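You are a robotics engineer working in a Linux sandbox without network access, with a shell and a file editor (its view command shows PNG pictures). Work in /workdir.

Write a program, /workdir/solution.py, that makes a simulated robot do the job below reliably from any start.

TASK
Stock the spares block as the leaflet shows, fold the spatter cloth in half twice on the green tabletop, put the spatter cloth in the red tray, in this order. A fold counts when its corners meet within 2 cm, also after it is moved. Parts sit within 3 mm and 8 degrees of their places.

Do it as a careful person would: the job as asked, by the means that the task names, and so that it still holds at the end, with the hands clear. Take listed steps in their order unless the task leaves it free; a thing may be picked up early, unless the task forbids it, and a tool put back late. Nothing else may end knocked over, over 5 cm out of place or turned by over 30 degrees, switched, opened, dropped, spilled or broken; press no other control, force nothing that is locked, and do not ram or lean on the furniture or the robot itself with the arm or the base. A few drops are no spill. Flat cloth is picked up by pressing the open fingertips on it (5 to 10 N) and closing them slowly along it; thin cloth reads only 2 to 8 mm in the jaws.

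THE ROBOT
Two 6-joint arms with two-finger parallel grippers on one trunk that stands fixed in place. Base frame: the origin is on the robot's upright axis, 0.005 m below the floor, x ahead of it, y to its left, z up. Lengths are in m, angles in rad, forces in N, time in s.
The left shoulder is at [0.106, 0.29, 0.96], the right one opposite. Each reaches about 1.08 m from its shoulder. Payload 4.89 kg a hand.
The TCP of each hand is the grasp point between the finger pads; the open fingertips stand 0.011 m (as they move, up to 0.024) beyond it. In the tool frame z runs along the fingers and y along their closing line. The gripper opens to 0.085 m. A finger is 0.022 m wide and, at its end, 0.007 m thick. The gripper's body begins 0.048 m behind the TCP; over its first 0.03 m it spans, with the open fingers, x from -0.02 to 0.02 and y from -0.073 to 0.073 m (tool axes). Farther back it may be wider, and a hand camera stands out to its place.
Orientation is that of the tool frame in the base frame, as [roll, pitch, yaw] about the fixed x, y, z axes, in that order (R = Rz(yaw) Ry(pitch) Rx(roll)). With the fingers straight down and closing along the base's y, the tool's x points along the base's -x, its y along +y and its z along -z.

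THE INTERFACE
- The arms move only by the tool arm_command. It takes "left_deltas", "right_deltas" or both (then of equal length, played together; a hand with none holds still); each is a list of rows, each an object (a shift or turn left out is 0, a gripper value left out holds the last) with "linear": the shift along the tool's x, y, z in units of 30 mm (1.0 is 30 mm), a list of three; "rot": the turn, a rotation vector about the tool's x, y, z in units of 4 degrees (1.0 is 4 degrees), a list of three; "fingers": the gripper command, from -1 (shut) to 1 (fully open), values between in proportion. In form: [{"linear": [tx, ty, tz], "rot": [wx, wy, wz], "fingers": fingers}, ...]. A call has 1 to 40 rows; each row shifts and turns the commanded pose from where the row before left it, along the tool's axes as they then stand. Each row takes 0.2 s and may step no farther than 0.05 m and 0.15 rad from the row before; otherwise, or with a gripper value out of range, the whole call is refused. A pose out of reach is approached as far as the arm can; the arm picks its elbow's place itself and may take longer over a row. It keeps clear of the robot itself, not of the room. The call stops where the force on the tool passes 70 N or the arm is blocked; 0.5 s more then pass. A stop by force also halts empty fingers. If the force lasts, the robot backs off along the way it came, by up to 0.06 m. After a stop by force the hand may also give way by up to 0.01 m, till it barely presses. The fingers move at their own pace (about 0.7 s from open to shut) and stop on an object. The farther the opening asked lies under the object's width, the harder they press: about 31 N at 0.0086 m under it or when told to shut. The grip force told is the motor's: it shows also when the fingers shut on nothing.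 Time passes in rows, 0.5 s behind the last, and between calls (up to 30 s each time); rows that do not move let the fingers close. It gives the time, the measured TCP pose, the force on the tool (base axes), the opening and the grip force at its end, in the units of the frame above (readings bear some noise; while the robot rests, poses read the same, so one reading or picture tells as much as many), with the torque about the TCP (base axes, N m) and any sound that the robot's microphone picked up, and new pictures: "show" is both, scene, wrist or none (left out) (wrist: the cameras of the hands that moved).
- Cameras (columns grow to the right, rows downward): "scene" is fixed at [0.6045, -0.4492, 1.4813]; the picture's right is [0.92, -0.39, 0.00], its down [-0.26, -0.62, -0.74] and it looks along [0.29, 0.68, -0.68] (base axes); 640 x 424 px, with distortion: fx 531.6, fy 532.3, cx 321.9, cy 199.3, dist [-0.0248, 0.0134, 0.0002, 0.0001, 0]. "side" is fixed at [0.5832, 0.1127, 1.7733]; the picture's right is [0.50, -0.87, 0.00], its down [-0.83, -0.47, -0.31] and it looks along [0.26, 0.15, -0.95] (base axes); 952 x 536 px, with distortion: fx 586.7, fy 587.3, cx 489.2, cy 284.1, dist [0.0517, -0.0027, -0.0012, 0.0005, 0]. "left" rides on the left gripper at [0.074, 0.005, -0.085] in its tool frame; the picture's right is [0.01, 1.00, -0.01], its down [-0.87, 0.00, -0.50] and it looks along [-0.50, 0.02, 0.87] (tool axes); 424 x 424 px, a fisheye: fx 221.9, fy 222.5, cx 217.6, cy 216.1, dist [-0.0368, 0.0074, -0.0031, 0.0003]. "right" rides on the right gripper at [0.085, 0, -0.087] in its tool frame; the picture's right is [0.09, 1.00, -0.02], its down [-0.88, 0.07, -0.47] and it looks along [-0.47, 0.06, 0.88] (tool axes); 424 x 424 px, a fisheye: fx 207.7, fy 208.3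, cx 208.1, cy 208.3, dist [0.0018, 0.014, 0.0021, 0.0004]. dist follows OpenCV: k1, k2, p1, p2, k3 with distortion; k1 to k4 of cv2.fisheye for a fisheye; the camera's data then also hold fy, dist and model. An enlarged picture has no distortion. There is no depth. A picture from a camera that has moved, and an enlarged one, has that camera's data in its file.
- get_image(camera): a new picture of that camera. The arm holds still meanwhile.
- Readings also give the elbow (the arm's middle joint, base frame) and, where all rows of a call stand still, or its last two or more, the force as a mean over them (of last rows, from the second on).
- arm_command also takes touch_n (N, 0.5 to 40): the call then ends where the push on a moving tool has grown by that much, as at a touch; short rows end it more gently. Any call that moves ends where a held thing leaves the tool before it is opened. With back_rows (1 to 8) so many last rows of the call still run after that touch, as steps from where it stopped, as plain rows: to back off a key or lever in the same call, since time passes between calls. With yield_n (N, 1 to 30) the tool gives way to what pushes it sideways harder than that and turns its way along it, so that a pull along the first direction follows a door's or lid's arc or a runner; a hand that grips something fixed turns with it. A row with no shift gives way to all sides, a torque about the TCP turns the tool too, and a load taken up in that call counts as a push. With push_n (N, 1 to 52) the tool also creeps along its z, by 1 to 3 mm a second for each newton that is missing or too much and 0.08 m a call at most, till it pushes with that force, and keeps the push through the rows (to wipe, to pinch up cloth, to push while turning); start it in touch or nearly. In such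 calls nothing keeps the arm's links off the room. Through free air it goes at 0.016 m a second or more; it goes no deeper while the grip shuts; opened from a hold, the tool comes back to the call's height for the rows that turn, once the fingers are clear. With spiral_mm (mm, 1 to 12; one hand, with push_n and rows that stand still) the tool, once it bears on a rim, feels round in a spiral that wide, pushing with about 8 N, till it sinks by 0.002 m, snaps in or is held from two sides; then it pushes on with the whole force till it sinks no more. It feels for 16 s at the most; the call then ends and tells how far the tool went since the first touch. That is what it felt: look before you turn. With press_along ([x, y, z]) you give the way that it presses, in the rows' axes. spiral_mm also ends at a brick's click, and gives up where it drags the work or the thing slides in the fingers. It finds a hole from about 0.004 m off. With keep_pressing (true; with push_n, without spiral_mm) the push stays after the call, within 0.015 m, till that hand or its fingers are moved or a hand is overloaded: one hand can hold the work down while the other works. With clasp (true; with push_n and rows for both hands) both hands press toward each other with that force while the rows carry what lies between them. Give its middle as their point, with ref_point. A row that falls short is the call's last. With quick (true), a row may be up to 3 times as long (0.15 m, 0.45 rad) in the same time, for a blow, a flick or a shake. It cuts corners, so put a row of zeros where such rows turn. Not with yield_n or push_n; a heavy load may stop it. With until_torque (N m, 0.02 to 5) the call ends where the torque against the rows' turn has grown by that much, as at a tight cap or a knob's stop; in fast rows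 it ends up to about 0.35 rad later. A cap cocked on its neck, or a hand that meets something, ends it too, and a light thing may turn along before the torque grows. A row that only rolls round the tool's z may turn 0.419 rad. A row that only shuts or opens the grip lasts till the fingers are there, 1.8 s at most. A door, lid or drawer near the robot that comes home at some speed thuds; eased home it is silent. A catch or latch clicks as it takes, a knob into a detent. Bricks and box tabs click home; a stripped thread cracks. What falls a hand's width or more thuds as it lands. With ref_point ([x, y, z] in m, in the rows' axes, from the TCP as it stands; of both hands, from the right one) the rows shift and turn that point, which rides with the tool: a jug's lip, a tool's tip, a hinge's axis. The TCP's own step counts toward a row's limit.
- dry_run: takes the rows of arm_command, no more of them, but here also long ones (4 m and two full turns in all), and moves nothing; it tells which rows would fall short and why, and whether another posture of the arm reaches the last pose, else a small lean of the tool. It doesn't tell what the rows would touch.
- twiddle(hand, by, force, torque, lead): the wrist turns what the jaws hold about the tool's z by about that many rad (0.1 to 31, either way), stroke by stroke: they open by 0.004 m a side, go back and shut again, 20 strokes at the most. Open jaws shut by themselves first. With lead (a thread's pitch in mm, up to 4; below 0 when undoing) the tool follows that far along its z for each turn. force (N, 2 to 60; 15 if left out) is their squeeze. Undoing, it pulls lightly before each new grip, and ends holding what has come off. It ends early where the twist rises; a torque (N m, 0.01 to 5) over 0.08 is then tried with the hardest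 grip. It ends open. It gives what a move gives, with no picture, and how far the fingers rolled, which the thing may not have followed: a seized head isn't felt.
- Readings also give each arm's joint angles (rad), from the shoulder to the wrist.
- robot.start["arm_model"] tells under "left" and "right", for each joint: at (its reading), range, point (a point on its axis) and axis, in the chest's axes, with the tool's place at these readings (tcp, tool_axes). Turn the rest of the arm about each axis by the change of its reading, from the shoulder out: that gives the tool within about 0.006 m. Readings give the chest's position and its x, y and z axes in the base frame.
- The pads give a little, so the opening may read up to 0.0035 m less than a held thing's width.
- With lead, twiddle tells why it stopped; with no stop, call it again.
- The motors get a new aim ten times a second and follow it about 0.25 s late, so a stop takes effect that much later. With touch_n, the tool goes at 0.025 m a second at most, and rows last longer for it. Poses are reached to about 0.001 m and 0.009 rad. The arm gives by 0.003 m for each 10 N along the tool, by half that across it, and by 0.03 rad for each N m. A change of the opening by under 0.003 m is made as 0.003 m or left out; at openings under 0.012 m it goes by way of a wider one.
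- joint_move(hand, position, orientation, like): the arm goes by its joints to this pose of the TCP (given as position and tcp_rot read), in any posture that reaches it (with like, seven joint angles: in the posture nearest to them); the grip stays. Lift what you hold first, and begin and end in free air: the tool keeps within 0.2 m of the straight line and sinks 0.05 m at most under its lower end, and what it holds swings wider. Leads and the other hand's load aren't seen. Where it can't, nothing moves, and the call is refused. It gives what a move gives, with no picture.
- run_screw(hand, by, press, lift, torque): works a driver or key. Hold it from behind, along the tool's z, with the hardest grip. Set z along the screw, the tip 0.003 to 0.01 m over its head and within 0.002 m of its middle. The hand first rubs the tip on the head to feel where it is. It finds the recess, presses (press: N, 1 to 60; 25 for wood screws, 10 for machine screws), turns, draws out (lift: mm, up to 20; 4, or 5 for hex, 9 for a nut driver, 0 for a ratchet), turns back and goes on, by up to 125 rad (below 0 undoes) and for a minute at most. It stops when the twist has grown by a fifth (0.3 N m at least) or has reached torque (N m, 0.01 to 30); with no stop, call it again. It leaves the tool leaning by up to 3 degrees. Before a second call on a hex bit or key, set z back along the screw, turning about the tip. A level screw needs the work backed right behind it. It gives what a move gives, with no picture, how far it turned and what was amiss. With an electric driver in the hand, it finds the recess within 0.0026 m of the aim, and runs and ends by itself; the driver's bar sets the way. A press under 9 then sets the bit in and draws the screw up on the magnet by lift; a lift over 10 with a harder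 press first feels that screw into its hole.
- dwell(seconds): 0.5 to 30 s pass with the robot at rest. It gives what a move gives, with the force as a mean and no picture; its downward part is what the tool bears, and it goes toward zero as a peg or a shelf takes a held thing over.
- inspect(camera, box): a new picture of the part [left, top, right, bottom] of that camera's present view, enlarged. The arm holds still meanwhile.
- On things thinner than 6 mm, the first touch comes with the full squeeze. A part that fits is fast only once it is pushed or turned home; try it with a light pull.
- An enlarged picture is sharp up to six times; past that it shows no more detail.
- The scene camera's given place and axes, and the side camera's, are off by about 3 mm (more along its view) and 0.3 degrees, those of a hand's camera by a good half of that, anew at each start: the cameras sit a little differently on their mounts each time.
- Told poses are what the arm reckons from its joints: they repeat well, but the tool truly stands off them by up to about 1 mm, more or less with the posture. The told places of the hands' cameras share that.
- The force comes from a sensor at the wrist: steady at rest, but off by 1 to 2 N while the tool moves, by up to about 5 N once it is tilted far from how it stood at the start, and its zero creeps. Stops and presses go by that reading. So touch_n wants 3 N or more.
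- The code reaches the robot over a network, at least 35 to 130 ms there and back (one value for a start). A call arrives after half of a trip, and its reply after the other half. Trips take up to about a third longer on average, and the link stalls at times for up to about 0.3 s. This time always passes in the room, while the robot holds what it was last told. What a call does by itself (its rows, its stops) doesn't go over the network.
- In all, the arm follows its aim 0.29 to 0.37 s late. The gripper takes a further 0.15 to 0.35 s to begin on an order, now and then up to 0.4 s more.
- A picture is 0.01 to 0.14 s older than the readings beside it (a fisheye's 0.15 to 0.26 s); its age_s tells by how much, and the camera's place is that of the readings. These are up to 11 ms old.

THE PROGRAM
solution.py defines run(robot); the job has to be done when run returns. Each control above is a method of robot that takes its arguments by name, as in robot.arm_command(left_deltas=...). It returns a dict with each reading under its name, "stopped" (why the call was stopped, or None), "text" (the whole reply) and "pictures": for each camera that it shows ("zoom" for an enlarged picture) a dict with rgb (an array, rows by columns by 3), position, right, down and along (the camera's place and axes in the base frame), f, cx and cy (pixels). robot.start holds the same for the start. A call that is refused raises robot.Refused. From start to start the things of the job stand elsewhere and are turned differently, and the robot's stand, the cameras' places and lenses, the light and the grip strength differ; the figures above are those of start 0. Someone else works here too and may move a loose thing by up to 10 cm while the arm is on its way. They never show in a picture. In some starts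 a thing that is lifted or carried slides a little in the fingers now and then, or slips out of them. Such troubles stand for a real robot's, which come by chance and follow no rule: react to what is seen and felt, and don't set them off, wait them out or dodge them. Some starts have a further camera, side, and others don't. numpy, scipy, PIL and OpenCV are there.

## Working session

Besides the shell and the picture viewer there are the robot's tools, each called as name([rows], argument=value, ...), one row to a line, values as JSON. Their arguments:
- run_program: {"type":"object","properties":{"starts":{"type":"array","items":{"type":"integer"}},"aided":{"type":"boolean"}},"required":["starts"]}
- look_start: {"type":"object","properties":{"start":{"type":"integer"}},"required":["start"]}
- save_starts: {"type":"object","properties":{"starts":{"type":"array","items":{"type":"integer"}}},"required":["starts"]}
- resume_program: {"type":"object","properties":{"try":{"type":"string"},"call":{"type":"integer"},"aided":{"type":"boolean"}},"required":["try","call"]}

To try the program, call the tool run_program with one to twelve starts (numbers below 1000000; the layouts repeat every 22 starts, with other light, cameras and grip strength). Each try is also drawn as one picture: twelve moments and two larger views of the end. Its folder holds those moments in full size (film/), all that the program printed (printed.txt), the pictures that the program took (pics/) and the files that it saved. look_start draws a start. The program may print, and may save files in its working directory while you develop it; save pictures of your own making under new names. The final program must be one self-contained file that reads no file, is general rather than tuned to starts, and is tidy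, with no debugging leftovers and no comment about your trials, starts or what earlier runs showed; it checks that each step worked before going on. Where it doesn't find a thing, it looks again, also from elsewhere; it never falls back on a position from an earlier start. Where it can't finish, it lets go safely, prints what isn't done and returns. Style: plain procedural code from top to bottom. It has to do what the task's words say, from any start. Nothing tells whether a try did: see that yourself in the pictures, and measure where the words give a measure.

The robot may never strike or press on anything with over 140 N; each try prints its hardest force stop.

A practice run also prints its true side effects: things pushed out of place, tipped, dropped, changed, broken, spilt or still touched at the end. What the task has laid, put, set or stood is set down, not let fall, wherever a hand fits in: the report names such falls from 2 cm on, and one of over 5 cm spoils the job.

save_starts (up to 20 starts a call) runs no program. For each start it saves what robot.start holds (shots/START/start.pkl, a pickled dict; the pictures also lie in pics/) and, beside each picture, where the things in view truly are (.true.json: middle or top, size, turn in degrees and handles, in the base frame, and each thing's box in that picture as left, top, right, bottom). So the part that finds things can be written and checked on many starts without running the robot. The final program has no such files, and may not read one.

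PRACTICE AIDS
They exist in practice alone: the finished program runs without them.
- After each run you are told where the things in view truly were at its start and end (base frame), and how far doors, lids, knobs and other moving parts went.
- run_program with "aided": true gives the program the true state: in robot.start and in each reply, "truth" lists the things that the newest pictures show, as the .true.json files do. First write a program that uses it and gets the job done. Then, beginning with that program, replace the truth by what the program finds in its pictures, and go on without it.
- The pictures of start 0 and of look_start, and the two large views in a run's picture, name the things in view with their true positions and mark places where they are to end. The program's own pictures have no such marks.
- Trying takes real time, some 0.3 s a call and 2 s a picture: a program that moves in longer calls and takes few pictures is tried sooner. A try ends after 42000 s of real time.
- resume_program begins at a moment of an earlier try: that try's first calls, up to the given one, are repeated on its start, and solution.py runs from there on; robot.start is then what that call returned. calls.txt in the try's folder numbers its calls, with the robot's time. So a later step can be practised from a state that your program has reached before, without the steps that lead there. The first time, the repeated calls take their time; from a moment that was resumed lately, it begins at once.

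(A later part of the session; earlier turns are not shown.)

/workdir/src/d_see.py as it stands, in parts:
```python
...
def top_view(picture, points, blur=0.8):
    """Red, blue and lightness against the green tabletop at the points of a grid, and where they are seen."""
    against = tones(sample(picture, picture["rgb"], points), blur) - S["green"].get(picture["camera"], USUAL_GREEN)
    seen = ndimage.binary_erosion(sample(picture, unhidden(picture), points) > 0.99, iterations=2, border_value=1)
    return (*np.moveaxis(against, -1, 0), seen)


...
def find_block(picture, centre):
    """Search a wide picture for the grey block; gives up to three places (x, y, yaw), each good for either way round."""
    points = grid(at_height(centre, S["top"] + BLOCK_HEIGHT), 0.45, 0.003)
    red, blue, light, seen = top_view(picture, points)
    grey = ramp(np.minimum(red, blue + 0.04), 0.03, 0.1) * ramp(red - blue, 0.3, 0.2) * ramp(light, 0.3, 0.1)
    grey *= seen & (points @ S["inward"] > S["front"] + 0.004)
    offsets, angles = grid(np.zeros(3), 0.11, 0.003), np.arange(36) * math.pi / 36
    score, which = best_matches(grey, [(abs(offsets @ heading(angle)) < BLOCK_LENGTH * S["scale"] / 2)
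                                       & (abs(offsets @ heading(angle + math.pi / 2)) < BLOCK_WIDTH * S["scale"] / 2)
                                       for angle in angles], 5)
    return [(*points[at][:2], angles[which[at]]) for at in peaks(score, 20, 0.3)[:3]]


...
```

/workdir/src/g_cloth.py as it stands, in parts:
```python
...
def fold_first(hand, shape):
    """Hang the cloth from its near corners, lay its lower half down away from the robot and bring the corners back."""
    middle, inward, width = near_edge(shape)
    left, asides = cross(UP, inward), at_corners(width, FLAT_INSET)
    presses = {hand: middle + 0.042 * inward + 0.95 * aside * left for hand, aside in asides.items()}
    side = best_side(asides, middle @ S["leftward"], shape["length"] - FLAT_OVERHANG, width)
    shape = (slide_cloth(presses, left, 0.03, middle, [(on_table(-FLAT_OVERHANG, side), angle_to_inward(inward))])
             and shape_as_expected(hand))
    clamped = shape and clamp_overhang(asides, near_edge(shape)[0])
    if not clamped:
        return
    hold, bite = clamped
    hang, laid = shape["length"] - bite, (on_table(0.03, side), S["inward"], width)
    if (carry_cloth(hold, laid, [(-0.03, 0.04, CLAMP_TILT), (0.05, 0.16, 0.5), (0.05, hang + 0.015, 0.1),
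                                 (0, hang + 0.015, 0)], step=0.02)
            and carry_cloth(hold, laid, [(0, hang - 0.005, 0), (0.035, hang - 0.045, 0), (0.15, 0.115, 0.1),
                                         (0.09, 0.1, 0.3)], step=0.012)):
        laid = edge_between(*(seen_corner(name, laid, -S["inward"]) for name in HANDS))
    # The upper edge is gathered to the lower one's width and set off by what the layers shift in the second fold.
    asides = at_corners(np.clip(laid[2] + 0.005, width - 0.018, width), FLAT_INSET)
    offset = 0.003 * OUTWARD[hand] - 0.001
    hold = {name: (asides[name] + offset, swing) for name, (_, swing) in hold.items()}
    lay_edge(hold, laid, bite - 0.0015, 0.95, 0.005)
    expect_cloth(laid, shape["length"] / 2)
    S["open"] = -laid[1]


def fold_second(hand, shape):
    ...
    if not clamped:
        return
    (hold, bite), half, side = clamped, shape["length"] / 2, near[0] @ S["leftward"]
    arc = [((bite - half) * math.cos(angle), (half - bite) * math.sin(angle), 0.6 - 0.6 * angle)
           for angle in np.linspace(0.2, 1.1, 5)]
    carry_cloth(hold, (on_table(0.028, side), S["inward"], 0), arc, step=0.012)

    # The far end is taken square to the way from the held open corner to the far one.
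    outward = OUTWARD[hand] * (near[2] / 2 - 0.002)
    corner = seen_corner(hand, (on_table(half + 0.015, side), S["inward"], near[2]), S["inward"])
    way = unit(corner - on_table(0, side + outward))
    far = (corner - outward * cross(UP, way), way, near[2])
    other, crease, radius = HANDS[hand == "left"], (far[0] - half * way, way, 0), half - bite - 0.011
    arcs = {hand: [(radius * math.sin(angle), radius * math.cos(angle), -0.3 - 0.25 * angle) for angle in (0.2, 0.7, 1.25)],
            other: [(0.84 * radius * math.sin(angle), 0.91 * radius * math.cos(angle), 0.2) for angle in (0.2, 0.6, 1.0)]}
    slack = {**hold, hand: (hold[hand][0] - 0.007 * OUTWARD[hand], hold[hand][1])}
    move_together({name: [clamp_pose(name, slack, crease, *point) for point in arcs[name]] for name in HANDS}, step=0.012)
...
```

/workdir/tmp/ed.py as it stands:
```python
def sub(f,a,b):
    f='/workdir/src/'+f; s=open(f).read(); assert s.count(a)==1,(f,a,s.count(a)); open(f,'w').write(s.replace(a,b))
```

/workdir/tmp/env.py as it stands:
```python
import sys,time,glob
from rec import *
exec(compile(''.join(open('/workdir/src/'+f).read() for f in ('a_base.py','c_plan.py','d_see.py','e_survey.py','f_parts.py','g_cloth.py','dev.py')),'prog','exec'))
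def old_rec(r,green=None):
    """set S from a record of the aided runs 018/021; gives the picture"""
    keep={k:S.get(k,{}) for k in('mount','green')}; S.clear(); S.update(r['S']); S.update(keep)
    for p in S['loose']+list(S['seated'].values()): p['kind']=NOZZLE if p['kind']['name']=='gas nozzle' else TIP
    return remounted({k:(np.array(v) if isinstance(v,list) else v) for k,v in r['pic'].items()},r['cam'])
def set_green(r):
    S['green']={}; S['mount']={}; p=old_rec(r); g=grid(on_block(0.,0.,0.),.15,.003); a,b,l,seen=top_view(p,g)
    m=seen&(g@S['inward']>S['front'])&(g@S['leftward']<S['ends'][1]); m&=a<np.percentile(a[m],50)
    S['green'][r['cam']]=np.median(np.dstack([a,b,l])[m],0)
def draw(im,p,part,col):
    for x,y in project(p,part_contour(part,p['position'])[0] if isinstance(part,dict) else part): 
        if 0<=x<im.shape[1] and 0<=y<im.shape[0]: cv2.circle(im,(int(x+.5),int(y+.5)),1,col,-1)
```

```bash
cd /workdir/tmp && python - <<'E'
from ed import sub
sub('g_cloth.py',"OUTWARD[hand] * (near[2] / 2 - 0.002)","OUTWARD[hand] * near[2] / 2")
sub('g_cloth.py',"bite - 0.0015, 0.95","bite - 0.005, 0.95")
E
cd .. && cat > fin <<'E'
#!/bin/bash
cd /workdir; cat src/a_base.py src/c_plan.py src/d_see.py src/e_survey.py src/f_parts.py src/g_cloth.py src/h_run.py > solution.py && python -c "import solution" && wc solution.py
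E
chmod +x fin && ./fin && python - <<'E'
import ast,re
s=open('/workdir/solution.py').read(); t=ast.parse(s)
names=[n.name for n in t.body if isinstance(n,ast.FunctionDef)]+[x.id for n in t.body if isinstance(n,ast.Assign) for tg in n.targets for x in ast.walk(tg) if isinstance(x,ast.Name)]
used=[n.id for n in ast.walk(t) if isinstance(n,ast.Name) and isinstance(n.ctx,ast.Load)]
print('unused',[n for n in names if n not in used])
for f in ast.walk(t):
    if isinstance(f,ast.FunctionDef):
        u={n.id for n in ast.walk(f) if isinstance(n,ast.Name) and isinstance(n.ctx,ast.Load)}
        st={n.id for n in ast.walk(f) if isinstance(n,ast.Name) and isinstance(n.ctx,ast.Store)}|{a.arg for a in f.args.args}
        if st-u-{'_'}: print(f.name,st-u-{'_'})
print('long',[(i+1,len(l)) for i,l in enumerate(s.splitlines()) if len(l)>125])
E
cat src/c_plan.py
```

```text
 1769 10749 85747 solution.py
unused ['run']
clutter {'light'}
long [(1012, 128), (1515, 129), (1518, 127), (1571, 127), (1684, 127)]


# ---------------------------------------------------------------- planning a grip

# The parts from the foot up: the outline as (height, radius), the radius that they rest on when lying,
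# the height at which they are gripped from the side and the lowest that the fingers reach when gripped end on.
NOZZLE = {"name": "gas nozzle", "waist": 0.022, "lowest": 0.024, "rest": 0.0088, "sunk": 0.0, "opening": 0.032,
          "outline": np.array([(0, 0.0088), (0.038, 0.0088), (0.051, 0.0072)])}
TIP = {"name": "contact tip", "waist": 0.02, "lowest": 0.016, "rest": 0.0059, "sunk": 0.0117, "opening": 0.026,
       "outline": np.array([(0, 0.0039), (0.012, 0.0039), (0.0121, 0.0068), (0.0275, 0.0068), (0.0276, 0.003),
                            (0.038, 0.003), (0.0443, 0.002)])}
KINDS = (NOZZLE, TIP)
# The block's proportions. All of these are multiplied by the scale that is measured on the block.
BLOCK_LENGTH, BLOCK_WIDTH, BLOCK_HEIGHT, PEG_TOP, PITCH = 0.166, 0.073, 0.0231, 0.0461, 0.0414
PEG_RADIUS, HOLE_RADIUS, NOZZLE_MOUTH = 0.00365, 0.0042, 0.0058
TRAY_RIM, TRAY_FLOOR = 0.038, 0.004
LEAST_SUPPORT = 0.4


def fingertip(opening):
    """How far the fingertips stand beyond the TCP."""
    return float(np.interp(opening, [0.015, 0.03, 0.045, 0.06, 0.085], [0.0241, 0.0235, 0.0217, 0.019, 0.011]))


def tip_pose(point, R, opening):
    """The pose with the middle between the fingertips over a point and their lowest edge at its height."""
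    return point - fingertip(opening) * R[:, 2] + (0.011 * abs(R[2, 0]) + (opening / 2 + 0.007) * abs(R[2, 1])) * UP, R


def lean(direction, angle):
    """The direction of fingers that point down and, by the angle, the given way."""
    return unit(at_height(direction, 0)) * math.sin(angle) - UP * math.cos(angle)


def hand_boxes(opening):
    """One half of the hand as boxes in the tool frame, from the fingertip to the camera: low and high corners."""
    gap, end = opening / 2, fingertip(opening)
    boxes = np.array([(-0.011, 0.011, gap, gap + 0.009, end - 0.012, end),
                      (-0.011, 0.011, gap, gap + 0.012, end - 0.025, end - 0.012),
                      (-0.011, 0.011, gap, gap + 0.016, end - 0.037, end - 0.025),
                      (-0.014, 0.014, gap, gap + 0.024, end - 0.044, end - 0.037),
                      (-0.0195, 0.0195, gap, gap + 0.036, end - 0.056, end - 0.044),
                      (-0.0195, 0.0195, 0.008, 0.062, -0.048, end - 0.056),
                      (-0.02, 0.02, -0.07, 0.07, -0.075, -0.048),
                      (-0.042, 0.042, -0.05, 0.05, -0.2, -0.075),
                      (-0.062, 0.0, -0.04, 0.04, -0.135, -0.085),
                      (0.04, 0.11, -0.03, 0.03, -0.12, -0.07)])
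    return boxes[:, 0::2], boxes[:, 1::2]


def hand_points(opening):
    """Points on the hand behind its pads, in the tool frame."""
    low, high = (corner[3:] for corner in hand_boxes(opening))
    return np.array([(x, y, z) for a, b in zip(low, high) for x in (a[0], b[0]) for y in (-b[1], b[1])
                     for z in np.linspace(a[2], b[2], 3)])


def along_part(part, height):
    return part["foot"] + part["axis"] * height * S["scale"]


def standing(part):
    return part["axis"][2] > 0.7


def on_table(depth, side, height=0.0):
    """The point so far behind the table's front edge, at a place along it."""
    return S["inward"] * (S["front"] + depth) + S["leftward"] * side + UP * (S["top"] + height)


def depth_behind_edge(points):
    return points @ S["inward"] - S["front"]


def on_block(u, v, height):
    """Points given along the block, across it toward the pegs, and above the table."""
    x, y, yaw = S["block"]
    offsets = np.multiply.outer(u, heading(yaw)) + np.multiply.outer(v, heading(yaw + math.pi / 2)) + height * UP
    return np.array([x, y, S["top"]]) + S["scale"] * offsets


def seats(kind, height=BLOCK_HEIGHT):
    """The four places of a kind of part."""
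    return on_block((np.arange(4) - 1.5) * PITCH, np.full(4, PITCH / 2 if kind is NOZZLE else -PITCH / 2), height)


def seated_part(kind, index):
    return {"kind": kind, "foot": seats(kind, BLOCK_HEIGHT - kind["sunk"])[index], "axis": UP}


def obstacles(near, without=None):
    """Balls (x, y, z, radius) that fill the known things round a point."""
    balls = []
    for part in S["loose"] + list(S["seated"].values()):
        if part is not without:
            heights, radii = part["kind"]["outline"].T
            balls += [(*along_part(part, h), np.interp(h, heights, radii) * S["scale"])
                      for h in np.linspace(0.004, heights[-1] - 0.004, 7)]
    u, v = np.meshgrid(np.linspace(-0.5, 0.5, 24) * BLOCK_LENGTH, np.linspace(-0.5, 0.5, 11) * BLOCK_WIDTH)
    balls += [(*p, 0.0) for p in on_block(u.ravel(), v.ravel(), BLOCK_HEIGHT)]
    balls += [(*p, PEG_RADIUS) for drop in (0.003, 0.011, 0.019) for p in seats(NOZZLE, PEG_TOP - drop)]
    corners = S["tray"]
    for a, b in zip(corners, np.roll(corners, 1, 0)):
        balls += [(*at_height(p, S["top"] + TRAY_RIM), 0.003) for p in np.linspace(a, b, 28)]
    balls = np.array(balls)
    return balls[np.linalg.norm(balls[:, :2] - near[:2], axis=1) < 0.16]


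def clearance(pose, opening, balls):
    """The least distance of the hand from the balls."""
    q = (balls[:, :3] - pose[0]) @ pose[1]
    q[:, 1] = np.abs(q[:, 1])
    low, high = hand_boxes(opening)
    beyond = np.maximum(low - q[:, None], q[:, None] - high)
    distance = np.linalg.norm(np.maximum(beyond, 0), axis=2) + np.minimum(beyond.max(2), 0)
    return (distance.min(1) - balls[:, 3]).min(initial=0.05)


def room_cost(hand, pose, opening):
    """Infinite where the hand or the wrist would meet the table or what adjoins it; grows beyond the table's ends."""
    p, R = pose
    body = np.vstack([p + hand_points(opening) @ R.T, posture(hand, p, R)[2]])
    radius = np.append(np.zeros(len(body) - 3), [0.065] * 3)
    height, sideways = body[:, 2] - radius - S["top"], body @ S["leftward"]
    outside = np.maximum(sideways - S["ends"][1], S["ends"][0] - sideways) + radius
    over_table = body @ S["inward"] + radius > S["front"] - 0.011
    if np.any((over_table & (height < 0.003)) | ((outside > -0.03) & (height < 0.02))):
        return math.inf
    return 20 * np.max(outside - 0.05, where=height < 0.29, initial=0.0)


def pose_cost(hand, pose, opening, balls):
    """How awkward a pose is: near to things, leaning, wound up, or out over the table's ends."""
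    p, R = pose
    if not (reaches(hand, p, R) and reaches(hand, p + 0.09 * UP, R, 0.004)):
        return math.inf
    gap = clearance(pose, opening, balls)
    return (3 * math.exp(-gap / 0.002) + 0.5 * math.exp(-gap / 0.008) + 1.5 * (1 + R[2, 2])
            + 0.06 * abs(posture(hand, p, R)[1]) + room_cost(hand, pose, opening))


def lengthwise(part, closing):
    return abs(part["axis"] @ closing) > 0.7


def end_on(part, R):
    return standing(part) or R[:, 2] @ part["axis"] < -0.8


def opening_for(part, closing):
    kind = part["kind"]
    return kind["outline"][-1, 0] * S["scale"] + 0.012 if lengthwise(part, closing) else kind["opening"]


def grip_pose(part, closing, tilt):
    """The pose that has a part between the ends of the pads, leaning about the closing line."""
    R = tool_frame(turn(closing, tilt) @ -UP, closing)
    kind, axis = part["kind"], part["axis"]
    length, level = kind["outline"][-1, 0], part["foot"][2] - kind["rest"] * S["scale"]
    end = fingertip(length if lengthwise(part, closing) else 0)
    corners = np.array([R @ [x, 0, end] for x in (-0.011, 0.011)])
    p = along_part(part, length / 2 if lengthwise(part, closing) else kind["waist"]) - (end - 0.007) * R[:, 2]
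    if end_on(part, R):
        p += axis * ((along_part(part, kind["lowest"]) - p) @ axis - (corners @ axis).min())
    else:
        p += 0.007 * R[2, 0] * R[:, 0]
    return (p if standing(part) else at_height(p, level + 0.002 - corners[:, 2].min())), R


def in_hand(part, pose):
    """A part's foot and axis in the tool frame."""
    return (part["foot"] - pose[0]) @ pose[1], part["axis"] @ pose[1]


def standing_pose(held, foot, closing):
    """The pose that stands a held part upright with its foot at a point."""
    R = tool_frame(UP, closing) @ tool_frame(held[1], np.array([0.0, 1.0, 0.0])).T
    return foot - R @ held[0], R


def laying_pose(part, pose, laid):
    """The pose that lays a part, gripped where it lay, in another place."""
    swing = tool_frame(UP, laid["axis"]) @ tool_frame(UP, part["axis"]).T
    return laid["foot"] + swing @ (pose[0] - part["foot"]), swing @ pose[1]


def level_directions(count, first=0.0):
    return [heading(first + angle) for angle in np.arange(count) * 2 * math.pi / count]


def cheapest(options):
    return min((option for option in options if option[0] < math.inf), key=lambda option: option[0], default=None)


def grips(hand, part, tilts):
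    """The possible grips (cost, closing line, tilt) of a part, best first."""
    balls = obstacles(part["foot"], part)
    lines = level_directions(24) if standing(part) else level_directions(4, bearing(part["axis"]))
    options = [(pose_cost(hand, grip_pose(part, closing, tilt), opening_for(part, closing), balls)
                + 1.5 * lengthwise(part, closing), closing, tilt)
               for closing in lines for tilt in sorted({*tilts, *(-t for t in tilts)})]
    return sorted((option for option in options if option[0] < math.inf), key=lambda option: option[0])


def best_seating(hand, kind, held, seat):
    """The cost and the closing line of the best way to stand a held part on its seat, or None."""
    balls = obstacles(seat)
    balls = balls[(np.linalg.norm(balls[:, :2] - seat[:2], axis=1) > 0.005) & (balls[:, 2] > seat[2] + 0.001)]
    return cheapest((pose_cost(hand, standing_pose(held, seat, closing), kind["opening"] - 0.005, balls), closing)
                    for closing in level_directions(24))


def seating_grip(hand, part, seat):
    """The best grip (cost, closing line, tilt) from which a part can be stood on its seat, or None."""
    options, seatings = [], {}
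    for cost, closing, tilt in grips(hand, part, (0, 0.2, 0.4, 0.6, 0.75) if standing(part) else (1.2, 1.33, 1.45)):
        pose = grip_pose(part, closing, tilt)
        held = in_hand(part, pose)
        if standing(part) or (end_on(part, pose[1]) and pose[1][:, 2] @ S["inward"] > 0.6):
            if tilt not in seatings:
                seatings[tilt] = best_seating(hand, part["kind"], held, seat)
            if seatings[tilt]:
                options.append((cost + seatings[tilt][0] + (4 if standing(part) else 12) * (1 + held[1][2]), closing, tilt))
    return cheapest(options)


def lying_part(kind, waist, axis, level, shift=0.0):
    centre = at_height(waist, level + kind["rest"] * S["scale"])
    return {"kind": kind, "foot": centre + axis * (shift - kind["waist"]) * S["scale"], "axis": axis}


def free_places(part, seat, depths=(0.06, 0.03)):
    """Free spots by the table's front edge as (cost, point), best first."""
    places, level = [], seat @ S["leftward"]
    for side in np.arange(max(level - 0.3, S["ends"][0] + 0.05), min(level + 0.3, S["ends"][1] - 0.05), 0.025):
        for depth in depths:
            point = on_table(depth, side)
            balls = obstacles(point, part)
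            room = min(0.05, (np.linalg.norm(balls[:, :2] - point[:2], axis=1) - balls[:, 3]).min(initial=1),
                       -depth_in(S["cloth"], point))
            if room > 0.022:
                places.append((2.6 - 40 * room - 10 * depth + abs(side - level), point))
    return sorted(places, key=lambda place: place[0])


def staging(hand, part, seat):
    """How to lay a part by the table's edge, top outward, so that it can be gripped end on; failing that, nearer.

    Gives (cost, closing line, tilt, the part as laid) or None.
    """
    firsts = grips(hand, part, (0, 0.25, 0.5, 0.7))[:6]
    everything, options, nearer = S["loose"], [], []
    S["loose"] = [other for other in everything if other is not part]
    for place_cost, point in free_places(part, seat):
        if options and place_cost > cheapest(options)[0] - 1.9:
            break
        balls = obstacles(point)
        for axis in [turn(UP, swing) @ -S["inward"] for swing in (0, 0.3, -0.3)] + [part["axis"]]:
            laid = lying_part(part["kind"], point, axis, S["top"])
            way = cheapest((place_cost + cost + pose_cost(hand, laying_pose(part, grip_pose(part, closing, tilt), laid),
                                                          opening_for(part, closing), balls), closing, tilt, laid)
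                           for cost, closing, tilt in firsts)
            if way and axis is part["axis"]:
                nearer.append((way[0] + 10 * np.linalg.norm((point - S["arm"][hand]["shoulder"])[:2]), *way[1:]))
            elif way and (second := seating_grip(hand, laid, seat)):
                askew = [grip_pose(lying_part(part["kind"], point, swing @ axis, S["top"]), swing @ second[1], second[2])
                         for swing in (turn(UP, 0.05), turn(UP, -0.05))]
                narrow = any(pose_cost(hand, pose, part["kind"]["opening"], balls) == math.inf for pose in askew)
                options.append((way[0] + second[0] + narrow, *way[1:]))
    S["loose"] = everything
    return cheapest(options) or cheapest(nearer)


def next_part(hand, kind):
    """Of the loose parts that are easy to grip, the one nearest to the pegs, where room will get scarce."""
    def urgency(part):
        cost = min([grip[0] for grip in grips(hand, part, (0, 0.3, 0.6))], default=1e6)
        return max(cost, 2.5) + np.linalg.norm(seats(NOZZLE) - part["foot"], axis=1).min()
    return min((part for part in S["loose"] if part["kind"] is kind), key=urgency, default=None)


def drawn_in(hand, p, R):
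    """A pose, brought toward the shoulder by what it lacks in reach."""
    lack = max(0.008 - posture(hand, p, R)[0], 0)
    return p - 1.2 * lack * unit(at_height(p - S["arm"][hand]["shoulder"], 0)), R


def route_to(hand, pose, height=0.095):
    """Waypoints up, across and down to a pose, with all of the hand at least so high on the way across."""
    start = S["aim"][hand]
    if np.linalg.norm((pose[0] - start[0])[:2]) < 0.008 and angle_between(start[1], pose[1]) < 0.3:
        return [(at_height(pose[0], max(pose[0][2], start[0][2] - 0.01)), pose[1]), pose]
    body = np.vstack([hand_points(0.03), [0, 0, fingertip(0) + 0.02]])
    level = S["top"] + height - min((body @ R[2]).min() for _, R in [start] + between(hand, start, pose, 12))
    return [drawn_in(hand, at_height(p, max(p[2], level)), R) for p, R in (start, pose)] + [pose]


def raised(pose, height):
    return pose[0] + height * UP, pose[1]
```

```bash
cd /workdir && for n in 1012 1515 1518 1571 1684; do sed -n ${n}p solution.py; done; cd tmp && python - <<'E'
from ed import sub
sub('d_see.py','''    red, blue, light, seen = top_view(picture, points)
    other =''','''    red, blue, _, seen = top_view(picture, points)
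    other =''')
E
cd .. && ./fin && cp solution.py tmp/solution_072.py
```

```text
    return edge_between(*(cloth_corner(shape["points"], sign * cross(UP, shape["ahead"]), -shape["ahead"]) for sign in (1, -1)))
    routes = {hand: min(route(hand, closing), route(hand, -closing), key=lambda poses: winding(hand, poses)) for hand in presses}
    if not all(arrived(hand, raised(poses[0], 0.04)) and within(cloth_points(look(hand), presses[hand], 0.1), S["cloth"], 0.03)
        touched = move(hand, [clamp_pose(hand, hold, rim, 0.014, -0.012, CLAMP_TILT, 0.04)], step=0.0012, touch_n=4)["stopped"]
        if not carry_cloth(hold, (middle - OUTWARD[hand] * aside * cross(UP, way), way, 0), [(-0.14, height, 0.2)], step=0.02):
 1769 10749 85743 solution.py
```

run_program(starts=[170,171,172,173,174,175,176,177,178,179])

```text
start 170: the program ran to its end; ended at 549 s after 248 calls; force stops 0; side effects: none; picture: runs/072_start170/film.png
truly, at the start (base frame, m): spares block middle [0.74, 0.445, 0.756], turned -80.0 degrees; gas nozzle middle [0.694, 0.599, 0.759], turned 132.0 degrees; contact tip middle [0.632, 0.348, 0.739], turned 108.0 degrees; gas nozzle middle [0.637, 0.388, 0.759], turned 160.0 degrees; contact tip middle [0.678, 0.291, 0.739], turned 105.0 degrees; gas nozzle middle [0.612, 0.255, 0.759], turned -161.0 degrees; contact tip middle [0.818, 0.295, 0.739], turned 73.0 degrees; gas nozzle middle [0.644, 0.514, 0.759], turned -138.0 degrees; contact tip middle [0.746, 0.287, 0.739], turned 85.0 degrees; spatter cloth middle [0.855, 0.124, 0.735], its own corners [[0.706, 0.261, 0.734], [0.711, -0.018, 0.735], [1.004, 0.003, 0.734], [0.996, 0.247, 0.734]], 97% lying open; green tabletop top [0.922, -0.259, 0.733], turned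 -91.0 degrees; red tray top [0.927, 0.425, 0.737], turned -87.0 degrees; spacer sleeve middle [0.461, 0.858, 0.75], turned 49.0 degrees; blue work t-shirt middle [0.739, -0.287, 0.756], its own corners (two of the hem, then the upper outer ends) [[0.815, -0.09, 0.735], [0.737, -0.229, 0.735], [0.854, -0.322, 0.746], [0.816, -0.162, 0.749]], the middle of its top edge [0.752, -0.449, 0.774], 23% lying open
truly, at the end (base frame, m): spares block middle [0.74, 0.445, 0.756], turned -80.0 degrees; gas nozzle middle [0.771, 0.389, 0.782], turned 56.0 degrees; contact tip middle [0.708, 0.502, 0.767], turned 90.0 degrees; gas nozzle middle [0.756, 0.469, 0.782], turned -112.0 degrees; contact tip middle [0.716, 0.462, 0.767], turned 75.0 degrees; gas nozzle middle [0.748, 0.509, 0.782], turned -69.0 degrees; contact tip middle [0.731, 0.381, 0.767], turned 121.0 degrees; gas nozzle middle [0.763, 0.428, 0.782], turned 128.0 degrees; contact tip middle [0.723, 0.421, 0.767], turned 75.0 degrees; spatter cloth middle [0.922, 0.41, 0.742], its own corners [[0.853, 0.349, 0.741], [0.861, 0.353, 0.742], [0.865, 0.353, 0.744], [0.861, 0.35, 0.738]], 26% lying open; green tabletop top [0.922, -0.259, 0.733], turned -91.0 degrees; red tray top [0.927, 0.425, 0.737], turned -87.0 degrees

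start 171: the program ran to its end; ended at 537 s after 249 calls; force stops 0; side effects: none; picture: runs/072_start171/film.png
truly, at the start (base frame, m): spares block middle [0.799, 0.39, 0.761], turned -99.0 degrees; gas nozzle middle [0.689, 0.375, 0.763], turned 46.0 degrees; contact tip middle [0.697, 0.318, 0.745], turned 111.0 degrees; gas nozzle middle [0.685, 0.497, 0.763], turned -178.0 degrees; contact tip middle [0.705, 0.25, 0.745], turned 76.0 degrees; gas nozzle middle [0.727, 0.402, 0.763], turned 118.0 degrees; contact tip middle [0.798, 0.281, 0.745], turned 85.0 degrees; gas nozzle middle [0.657, 0.259, 0.763], turned 125.0 degrees; contact tip middle [0.773, 0.243, 0.745], turned 99.0 degrees; spatter cloth middle [0.793, 0.066, 0.741], its own corners [[0.654, 0.213, 0.74], [0.639, -0.065, 0.741], [0.932, -0.064, 0.74], [0.941, 0.178, 0.74]], 96% lying open; green tabletop top [0.932, -0.325, 0.739], turned -94.0 degrees; red tray top [0.975, 0.35, 0.743], turned -104.0 degrees; oil can middle [0.483, 0.69, 0.832], turned 125.0 degrees; flanged bronze bush middle [0.63, 0.814, 0.752], turned 37.0 degrees; black paint tin middle [0.894, 0.72, 0.8], turned 130.0 degrees; flanged bronze bush middle [0.544, 0.835, 0.752], turned -29.0 degrees
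truly, at the end (base frame, m): spares block middle [0.799, 0.39, 0.761], turned -99.0 degrees; gas nozzle middle [0.822, 0.407, 0.786], turned 104.0 degrees; contact tip middle [0.777, 0.374, 0.771], turned 119.0 degrees; gas nozzle middle [0.815, 0.367, 0.786], turned -165.0 degrees; contact tip middle [0.77, 0.335, 0.771], turned 119.0 degrees; gas nozzle middle [0.828, 0.445, 0.786], turned 171.0 degrees; contact tip middle [0.789, 0.451, 0.771], turned 120.0 degrees; gas nozzle middle [0.809, 0.329, 0.786], turned -163.0 degrees; contact tip middle [0.783, 0.413, 0.771], turned 75.0 degrees; spatter cloth middle [0.964, 0.34, 0.747], its own corners [[0.887, 0.293, 0.746], [0.884, 0.298, 0.746], [0.89, 0.303, 0.749], [0.893, 0.297, 0.744]], 26% lying open; green tabletop top [0.932, -0.325, 0.739], turned -94.0 degrees; red tray top [0.975, 0.35, 0.743], turned -104.0 degrees; oil can middle [0.483, 0.69, 0.832], turned 125.0 degrees

start 172: the program ran to its end; ended at 533 s after 248 calls; force stops 0; side effects: none; picture: runs/072_start172/film.png
truly, at the start (base frame, m): spares block middle [0.798, 0.404, 0.77], turned -107.0 degrees; gas nozzle middle [0.738, 0.516, 0.772], turned 54.0 degrees; contact tip middle [0.75, 0.26, 0.752], turned 79.0 degrees; gas nozzle middle [0.717, 0.438, 0.772], turned 152.0 degrees; contact tip middle [0.701, 0.223, 0.752], turned 79.0 degrees; gas nozzle middle [0.672, 0.19, 0.772], turned 72.0 degrees; contact tip middle [0.827, 0.277, 0.752], turned 89.0 degrees; gas nozzle middle [0.696, 0.332, 0.772], turned -40.0 degrees; contact tip middle [0.811, 0.245, 0.752], turned 88.0 degrees; spatter cloth middle [0.813, 0.035, 0.747], its own corners [[0.689, 0.194, 0.747], [0.648, -0.081, 0.748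], [0.94, -0.108, 0.747], [0.972, 0.134, 0.747]], 98% lying open; green tabletop top [0.935, -0.363, 0.746], turned -96.0 degrees; red tray top [1.009, 0.325, 0.75], turned -96.0 degrees; degreaser spray bottle middle [0.522, 0.685, 0.858], turned 150.0 degrees
truly, at the end (base frame, m): spares block middle [0.798, 0.404, 0.77], turned -107.0 degrees; gas nozzle middle [0.812, 0.378, 0.796], turned 39.0 degrees; contact tip middle [0.771, 0.39, 0.781], turned 75.0 degrees; gas nozzle middle [0.825, 0.419, 0.796], turned 178.0 degrees; contact tip middle [0.759, 0.349, 0.781], turned 121.0 degrees; gas nozzle middle [0.8, 0.336, 0.796], turned 147.0 degrees; contact tip middle [0.795, 0.471, 0.781], turned 135.0 degrees; gas nozzle middle [0.836, 0.459, 0.796], turned 36.0 degrees; contact tip middle [0.784, 0.431, 0.781], turned 120.0 degrees; spatter cloth middle [1.001, 0.329, 0.756], its own corners [[0.951, 0.409, 0.755], [0.947, 0.398, 0.755], [0.945, 0.39, 0.757], [0.948, 0.403, 0.751]], 27% lying open; green tabletop top [0.935, -0.363, 0.746], turned -96.0 degrees; red tray top [1.009, 0.325, 0.75], turned -96.0 degrees; degreaser spray bottle middle [0.522, 0.685, 0.858], turned 150.0 degrees

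start 173: the program ran to its end; ended at 602 s after 263 calls; force stops 0; side effects: none; picture: runs/072_start173/film.png
truly, at the start (base frame, m): spares block middle [0.733, 0.531, 0.758], turned -79.0 degrees; gas nozzle middle [0.587, 0.34, 0.761], turned 126.0 degrees; contact tip middle [0.639, 0.408, 0.741], turned 134.0 degrees; gas nozzle middle [0.631, 0.586, 0.761], turned 137.0 degrees; contact tip middle [0.667, 0.354, 0.741], turned 106.0 degrees; gas nozzle middle [0.588, 0.614, 0.761], turned 72.0 degrees; contact tip middle [0.798, 0.389, 0.741], turned 110.0 degrees; gas nozzle middle [0.615, 0.537, 0.761], turned -164.0 degrees; contact tip middle [0.739, 0.359, 0.741], turned 96.0 degrees; spatter cloth middle [0.826, 0.189, 0.737], its own corners [[0.661, 0.305, 0.736], [0.701, 0.029, 0.738], [0.989, 0.087, 0.736], [0.95, 0.329, 0.736]], 97% lying open; green tabletop top [0.991, -0.169, 0.736], turned -83.0 degrees; red tray top [0.934, 0.495, 0.739], turned -81.0 degrees; short steel tube middle [0.527, 0.792, 0.796], turned 128.0 degrees
truly, at the end (base frame, m): spares block middle [0.733, 0.531, 0.758], turned -79.0 degrees; gas nozzle middle [0.75, 0.554, 0.784], turned -149.0 degrees; contact tip middle [0.717, 0.507, 0.769], turned 76.0 degrees; gas nozzle middle [0.764, 0.475, 0.784], turned 82.0 degrees; contact tip middle [0.71, 0.547, 0.769], turned 89.0 degrees; gas nozzle middle [0.757, 0.516, 0.784], turned 68.0 degrees; contact tip middle [0.725, 0.468, 0.769], turned -77.0 degrees; gas nozzle middle [0.742, 0.594, 0.784], turned 53.0 degrees; contact tip middle [0.702, 0.586, 0.769], turned 165.0 degrees; spatter cloth middle [0.921, 0.495, 0.745], its own corners [[0.856, 0.559, 0.748], [0.858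, 0.552, 0.749], [0.858, 0.544, 0.75], [0.862, 0.559, 0.744]], 25% lying open; green tabletop top [0.991, -0.169, 0.736], turned -83.0 degrees; red tray top [0.934, 0.495, 0.739], turned -81.0 degrees

start 174: the program ran to its end; ended at 544 s after 244 calls; force stops 0; side effects: none; picture: runs/072_start174/film.png
truly, at the start (base frame, m): spares block middle [0.898, -0.146, 0.767], turned -116.0 degrees; gas nozzle middle [0.838, -0.044, 0.769], turned -120.0 degrees; contact tip middle [0.76, -0.191, 0.75], turned 43.0 degrees; gas nozzle middle [0.816, -0.138, 0.769], turned -116.0 degrees; contact tip middle [0.744, -0.296, 0.75], turned 49.0 degrees; gas nozzle middle [0.736, -0.144, 0.769], turned 33.0 degrees; contact tip middle [0.82, -0.242, 0.75], turned 49.0 degrees; gas nozzle middle [0.999, -0.095, 0.769], turned 75.0 degrees; contact tip middle [0.743, -0.239, 0.75], turned 36.0 degrees; spatter cloth middle [0.676, -0.446, 0.746], its own corners [[0.66, -0.245, 0.746], [0.473, -0.451, 0.747], [0.701, -0.636, 0.746], [0.863, -0.451, 0.746]], 96% lying open; green tabletop top [0.538, -0.833, 0.745], turned -132.0 degrees; red tray top [1.004, -0.313, 0.749], turned -156.0 degrees; water bottle middle [0.847, 0.201, 0.881], turned 61.0 degrees; blue work t-shirt middle [0.382, -0.733, 0.767], its own corners (two of the hem, then the upper outer ends) [[0.57, -0.636, 0.746], [0.419, -0.688, 0.746], [0.445, -0.835, 0.757], [0.523, -0.69, 0.761]], the middle of its top edge [0.284, -0.862, 0.786], 23% lying open
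truly, at the end (base frame, m): spares block middle [0.898, -0.146, 0.767], turned -116.0 degrees; gas nozzle middle [0.906, -0.172, 0.791], turned -76.0 degrees; contact tip middle [0.889, -0.12, 0.777], turned 90.0 degrees; gas nozzle middle [0.924, -0.137, 0.791], turned -54.0 degrees; contact tip middle [0.854, -0.19, 0.777], turned 105.0 degrees; gas nozzle middle [0.889, -0.207, 0.791], turned 68.0 degrees; contact tip middle [0.906, -0.085, 0.777], turned 44.0 degrees; gas nozzle middle [0.94, -0.102, 0.791], turned 91.0 degrees; contact tip middle [0.872, -0.155, 0.777], turned 91.0 degrees; spatter cloth middle [0.996, -0.306, 0.753], its own corners [[0.913, -0.285, 0.755], [0.91, -0.281, 0.753], [0.91, -0.287, 0.75], [0.917, -0.284, 0.759]], 26% lying open; green tabletop top [0.538, -0.833, 0.745], turned -132.0 degrees; red tray top [1.004, -0.313, 0.749], turned -156.0 degrees

start 175: the program ran to its end; ended at 555 s after 248 calls; force stops 0; side effects: none; picture: runs/072_start175/film.png
truly, at the start (base frame, m): spares block middle [0.836, -0.181, 0.755], turned -157.0 degrees; gas nozzle middle [0.841, -0.101, 0.757], turned -178.0 degrees; contact tip middle [0.743, -0.232, 0.738], turned 34.0 degrees; gas nozzle middle [0.699, -0.195, 0.757], turned -89.0 degrees; contact tip middle [0.687, -0.25, 0.738], turned 32.0 degrees; gas nozzle middle [0.903, -0.068, 0.757], turned -58.0 degrees; contact tip middle [0.808, -0.277, 0.738], turned 31.0 degrees; gas nozzle middle [0.992, -0.159, 0.757], turned -89.0 degrees; contact tip middle [0.748, -0.311, 0.738], turned 66.0 degrees; spatter cloth middle [0.721, -0.525, 0.733], its own corners [[0.735, -0.324, 0.733], [0.52, -0.501, 0.734], [0.719, -0.717, 0.733], [0.905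, -0.558, 0.733]], 98% lying open; green tabletop top [0.462, -0.828, 0.732], turned -140.0 degrees; red tray top [0.963, -0.398, 0.736], turned -129.0 degrees; degreaser spray bottle middle [0.849, 0.18, 0.844], turned -71.0 degrees; blue work t-shirt middle [0.321, -0.707, 0.754], its own corners (two of the hem, then the upper outer ends) [[0.521, -0.637, 0.733], [0.364, -0.668, 0.733], [0.369, -0.817, 0.744], [0.467, -0.684, 0.748]], the middle of its top edge [0.207, -0.822, 0.773], 23% lying open
truly, at the end (base frame, m): spares block middle [0.836, -0.181, 0.755], turned -157.0 degrees; gas nozzle middle [0.825, -0.208, 0.78], turned -99.0 degrees; contact tip middle [0.847, -0.154, 0.765], turned 15.0 degrees; gas nozzle middle [0.901, -0.176, 0.78], turned -74.0 degrees; contact tip middle [0.772, -0.186, 0.765], turned 16.0 degrees; gas nozzle middle [0.788, -0.223, 0.78], turned -54.0 degrees; contact tip middle [0.885, -0.138, 0.765], turned -1.0 degrees; gas nozzle middle [0.863, -0.192, 0.78], turned -119.0 degrees; contact tip middle [0.81, -0.17, 0.765], turned 16.0 degrees; spatter cloth middle [0.952, -0.394, 0.742], its own corners [[0.868, -0.413, 0.741], [0.861, -0.418, 0.74], [0.869, -0.416, 0.738], [0.87, -0.405, 0.744]], 26% lying open; green tabletop top [0.462, -0.828, 0.732], turned -140.0 degrees; red tray top [0.963, -0.398, 0.736], turned -129.0 degrees

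start 176: the program ran to its end; ended at 530 s after 250 calls; force stops 0; side effects: none; picture: runs/072_start176/film.png
truly, at the start (base frame, m): spares block middle [0.783, 0.428, 0.768], turned -89.0 degrees; gas nozzle middle [0.697, 0.427, 0.77], turned 29.0 degrees; contact tip middle [0.712, 0.316, 0.751], turned 72.0 degrees; gas nozzle middle [0.663, 0.437, 0.77], turned 27.0 degrees; contact tip middle [0.703, 0.269, 0.751], turned 111.0 degrees; gas nozzle middle [0.666, 0.379, 0.77], turned 136.0 degrees; contact tip middle [0.897, 0.223, 0.751], turned 66.0 degrees; gas nozzle middle [0.701, 0.361, 0.77], turned 2.0 degrees; contact tip middle [0.778, 0.238, 0.751], turned 54.0 degrees; spatter cloth middle [0.795, 0.078, 0.746], its own corners [[0.662, 0.23, 0.746], [0.636, -0.047, 0.747], [0.929, -0.059, 0.746], [0.948, 0.185, 0.746]], 96% lying open; green tabletop top [0.943, -0.329, 0.745], turned -93.0 degrees; red tray top [0.978, 0.371, 0.749], turned -94.0 degrees; black paint tin middle [0.504, 0.686, 0.805], turned 22.0 degrees; water bottle middle [0.869, 0.695, 0.881], turned -29.0 degrees; flanged bronze bush middle [0.562, 0.801, 0.757], turned 23.0 degrees; flanged bronze bush middle [0.641, 0.8, 0.757], turned 42.0 degrees
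truly, at the end (base frame, m): spares block middle [0.783, 0.428, 0.768], turned -89.0 degrees; gas nozzle middle [0.801, 0.49, 0.794], turned -47.0 degrees; contact tip middle [0.764, 0.366, 0.779], turned 62.0 degrees; gas nozzle middle [0.803, 0.45, 0.794], turned 108.0 degrees; contact tip middle [0.762, 0.448, 0.779], turned 121.0 degrees; gas nozzle middle [0.804, 0.408, 0.794], turned 156.0 degrees; contact tip middle [0.763, 0.407, 0.779], turned 75.0 degrees; gas nozzle middle [0.805, 0.366, 0.794], turned 2.0 degrees; contact tip middle [0.76, 0.489, 0.779], turned 150.0 degrees; spatter cloth middle [0.969, 0.365, 0.752], its own corners [[0.901, 0.307, 0.751], [0.902, 0.309, 0.753], [0.909, 0.316, 0.755], [0.904, 0.311, 0.75]], 25% lying open; green tabletop top [0.943, -0.329, 0.745], turned -93.0 degrees; red tray top [0.978, 0.371, 0.749], turned -94.0 degrees; black paint tin middle [0.504, 0.686, 0.805], turned 22.0 degrees

start 177: the program ran to its end; ended at 615 s after 278 calls; force stops 0; side effects: none; picture: runs/072_start177/film.png
truly, at the start (base frame, m): spares block middle [0.92, 0.102, 0.768], turned 63.0 degrees; gas nozzle middle [0.85, -0.041, 0.771], turned -51.0 degrees; contact tip middle [0.79, -0.091, 0.75], turned 45.0 degrees; gas nozzle middle [0.801, -0.019, 0.771], turned 28.0 degrees; contact tip middle [0.754, -0.118, 0.75], turned 52.0 degrees; gas nozzle middle [0.665, -0.146, 0.771], turned -169.0 degrees; contact tip middle [0.852, -0.124, 0.75], turned 57.0 degrees; gas nozzle middle [0.918, -0.035, 0.771], turned 39.0 degrees; contact tip middle [0.832, -0.169, 0.75], turned 55.0 degrees; spatter cloth middle [0.768, -0.36, 0.746], its own corners [[0.753, -0.158, 0.745], [0.565, -0.365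, 0.746], [0.793, -0.55, 0.745], [0.955, -0.365, 0.745]], 97% lying open; green tabletop top [0.611, -0.715, 0.744], turned -129.0 degrees; red tray top [1.023, -0.207, 0.748], turned -134.0 degrees; blue work t-shirt middle [0.449, -0.623, 0.767], its own corners (two of the hem, then the upper outer ends) [[0.631, -0.516, 0.745], [0.484, -0.577, 0.745], [0.518, -0.722, 0.756], [0.587, -0.572, 0.76]], the middle of its top edge [0.359, -0.759, 0.785], 23% lying open; black paint tin middle [0.797, 0.347, 0.805], turned 136.0 degrees
truly, at the end (base frame, m): spares block middle [0.92, 0.102, 0.768], turned 63.0 degrees; gas nozzle middle [0.931, 0.169, 0.795], turned 21.0 degrees; contact tip middle [0.969, 0.15, 0.779], turned 137.0 degrees; gas nozzle middle [0.891, 0.093, 0.795], turned 88.0 degrees; contact tip middle [0.929, 0.074, 0.779], turned 59.0 degrees; gas nozzle middle [0.871, 0.056, 0.795], turned -96.0 degrees; contact tip middle [0.949, 0.112, 0.779], turned 135.0 degrees; gas nozzle middle [0.91, 0.131, 0.795], turned 113.0 degrees; contact tip middle [0.909, 0.036, 0.779], turned 29.0 degrees; spatter cloth middle [1.013, -0.2, 0.752], its own corners [[0.929, -0.216, 0.752], [0.927, -0.213, 0.751], [0.928, -0.215, 0.749], [0.93, -0.207, 0.754]], 25% lying open; green tabletop top [0.611, -0.715, 0.744], turned -129.0 degrees; red tray top [1.023, -0.207, 0.748], turned -134.0 degrees; blue work t-shirt middle [0.449, -0.623, 0.767], its own corners (two of the hem, then the upper outer ends) [[0.631, -0.516, 0.745], [0.484, -0.577, 0.745], [0.518, -0.722, 0.756], [0.587, -0.572, 0.76]], the middle of its top edge [0.359, -0.759, 0.785], 23% lying open

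start 178: the program ran to its end; ended at 545 s after 247 calls; force stops 0; side effects: none; picture: runs/072_start178/film.png
truly, at the start (base frame, m): spares block middle [0.831, -0.123, 0.756], turned -128.0 degrees; gas nozzle middle [0.589, -0.283, 0.759], turned -60.0 degrees; contact tip middle [0.715, -0.18, 0.739], turned 61.0 degrees; gas nozzle middle [0.776, -0.064, 0.759], turned -110.0 degrees; contact tip middle [0.688, -0.205, 0.739], turned 43.0 degrees; gas nozzle middle [0.828, -0.01, 0.759], turned 2.0 degrees; contact tip middle [0.762, -0.225, 0.739], turned 40.0 degrees; gas nozzle middle [0.734, -0.132, 0.759], turned 159.0 degrees; contact tip middle [0.752, -0.295, 0.739], turned 43.0 degrees; spatter cloth middle [0.696, -0.425, 0.735], its own corners [[0.673, -0.226, 0.734], [0.494, -0.437, 0.736], [0.729, -0.614, 0.734], [0.883, -0.421, 0.734]], 97% lying open; green tabletop top [0.562, -0.831, 0.734], turned -128.0 degrees; red tray top [0.971, -0.263, 0.738], turned -135.0 degrees; short steel tube middle [0.713, 0.196, 0.794], turned -109.0 degrees; blue work t-shirt middle [0.399, -0.742, 0.756], its own corners (two of the hem, then the upper outer ends) [[0.579, -0.632, 0.735], [0.433, -0.695, 0.735], [0.469, -0.839, 0.746], [0.536, -0.689, 0.75]], the middle of its top edge [0.311, -0.879, 0.774], 23% lying open; water bottle middle [0.911, 0.138, 0.869], turned 82.0 degrees
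truly, at the end (base frame, m): spares block middle [0.831, -0.123, 0.756], turned -128.0 degrees; gas nozzle middle [0.81, -0.184, 0.782], turned -23.0 degrees; contact tip middle [0.827, -0.094, 0.767], turned -15.0 degrees; gas nozzle middle [0.835, -0.152, 0.782], turned -51.0 degrees; contact tip middle [0.777, -0.158, 0.767], turned 44.0 degrees; gas nozzle middle [0.86, -0.12, 0.782], turned 74.0 degrees; contact tip middle [0.852, -0.062, 0.767], turned -1.0 degrees; gas nozzle middle [0.884, -0.087, 0.782], turned -140.0 degrees; contact tip middle [0.803, -0.126, 0.767], turned 18.0 degrees; spatter cloth middle [0.957, -0.261, 0.742], its own corners [[0.868, -0.267, 0.742], [0.866, -0.265, 0.74], [0.871, -0.265, 0.738], [0.874, -0.264, 0.744]], 26% lying open; green tabletop top [0.562, -0.831, 0.734], turned -128.0 degrees; red tray top [0.971, -0.263, 0.738], turned -135.0 degrees; round frame foot middle [0.667, 0.486, 0.753], turned 18.0 degrees

start 179: the program ran to its end; ended at 544 s after 250 calls; force stops 0; side effects: none; picture: runs/072_start179/film.png
truly, at the start (base frame, m): spares block middle [0.808, 0.37, 0.766], turned -88.0 degrees; gas nozzle middle [0.734, 0.411, 0.769], turned -30.0 degrees; contact tip middle [0.747, 0.266, 0.75], turned 69.0 degrees; gas nozzle middle [0.728, 0.49, 0.769], turned -54.0 degrees; contact tip middle [0.697, 0.226, 0.75], turned 79.0 degrees; gas nozzle middle [0.744, 0.35, 0.769], turned -34.0 degrees; contact tip middle [0.792, 0.183, 0.75], turned 87.0 degrees; gas nozzle middle [0.682, 0.306, 0.769], turned -128.0 degrees; contact tip middle [0.913, 0.191, 0.75], turned 83.0 degrees; spatter cloth middle [0.88, 0.034, 0.745], its own corners [[0.741, 0.181, 0.745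], [0.726, -0.097, 0.746], [1.019, -0.097, 0.745], [1.028, 0.147, 0.745]], 97% lying open; green tabletop top [0.934, -0.369, 0.744], turned -96.0 degrees; red tray top [0.994, 0.322, 0.748], turned -112.0 degrees; water bottle middle [0.57, 0.681, 0.88], turned 150.0 degrees
truly, at the end (base frame, m): spares block middle [0.808, 0.37, 0.766], turned -88.0 degrees; gas nozzle middle [0.829, 0.35, 0.791], turned 68.0 degrees; contact tip middle [0.79, 0.309, 0.777], turned 120.0 degrees; gas nozzle middle [0.827, 0.39, 0.791], turned -23.0 degrees; contact tip middle [0.786, 0.429, 0.777], turned 150.0 degrees; gas nozzle middle [0.829, 0.311, 0.791], turned -33.0 degrees; contact tip middle [0.787, 0.389, 0.777], turned 150.0 degrees; gas nozzle middle [0.826, 0.43, 0.791], turned -36.0 degrees; contact tip middle [0.788, 0.349, 0.777], turned 60.0 degrees; spatter cloth middle [0.978, 0.316, 0.751], its own corners [[0.899, 0.281, 0.75], [0.898, 0.285, 0.751], [0.9, 0.285, 0.753], [0.9, 0.281, 0.749]], 26% lying open; green tabletop top [0.934, -0.369, 0.744], turned -96.0 degrees; red tray top [0.994, 0.322, 0.748], turned -112.0 degrees; water bottle middle [0.57, 0.681, 0.88], turned 150.0 degrees
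```

```bash
cd /workdir/runs/072_start172 && ls . film && ls pics | tail -8 && cat printed.txt && tail -3 calls.txt | cut -c1-200; cat pics/$(ls pics | tail -2 | head -1) | cut -c1-600; cat ../../tmp/r4.py
```

```text
.:
calls.txt
film
film.png
pics
printed.txt
solution.py

film:
00_0s.png
01_27s.png
02_57s.png
03_77s.png
04_102s.png
05_137s.png
06_186s.png
07_239s.png
08_302s.png
09_358s.png
10_445s.png
11_533s.png
262_left.json
262_left.png
271_left.json
271_left.png
280_left.json
280_left.png
288_left.json
288_left.png
246 528.1 s arm_command
247 528.2 s get_image
248 533.0 s arm_command
{"position": [0.8858, 0.3319, 1.0311], "right": [-0.0149, 0.9996, 0.0244], "down": [0.7017, -0.007, 0.7125], "along": [0.7124, 0.0278, -0.7012], "f": 212.9, "cx": 203.1, "cy": 219.6, "fy": 213.4, "dist": [0.0124, 0.0139, -0.0035, -0.0012], "model": "fisheye", "age_s": 0.231}
# top views of the cloth pictures of runs: r4.py dirs...
exec(open('/workdir/tmp/env.py').read())
import os
ims=[];lab=[]
R0=float(os.environ.get("R",0.13)); SK=int(os.environ.get("SK",0))
for d in sys.argv[1:]:
    last=None;k=0
    for r in recs(d):
        if "see_cloth" in r["tags"]:
            S["green"]=r["S"]["green"]; S["mount"]=r["S"]["mount"]; p=old_rec(r)
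            t=[t for t in r["truth"] if t["name"]=="spatter cloth"]
            if not t: continue
            C=np.array(t[0]["own_corners"])
            if last is not None and np.abs(C-last).max()<0.003: continue
            last=C; k+=1
            if k<=SK or k>int(os.environ.get("MX",99)): continue
            c=at_height(np.array(t[0]["corners"]).mean(0),S["top"]+0.004)
            s=np.arange(R0,-R0,-R0/150)
            g=c+s[:,None,None]*S["inward"]+s[None,:,None]*S["leftward"]
            im=sample(p,p["rgb"],g).copy()
            for i,q in enumerate(C):
                e=p["position"]; q=e+(q-e)*(c[2]-e[2])/(q[2]-e[2])
                cv2.circle(im,(int((R0-(q-c)@S["leftward"])/R0*150),int((R0-(q-c)@S["inward"])/R0*150)),2,[(255,0,0),(0,255,0),(0,0,255),(255,0,255)][i],-1)
            ims.append(im); lab.append(f"{d[-7:]} {r['n']}")
sheet(ims,int(os.environ.get("C",5)),labels=lab,scale=float(os.environ.get("Z",.7)))
```

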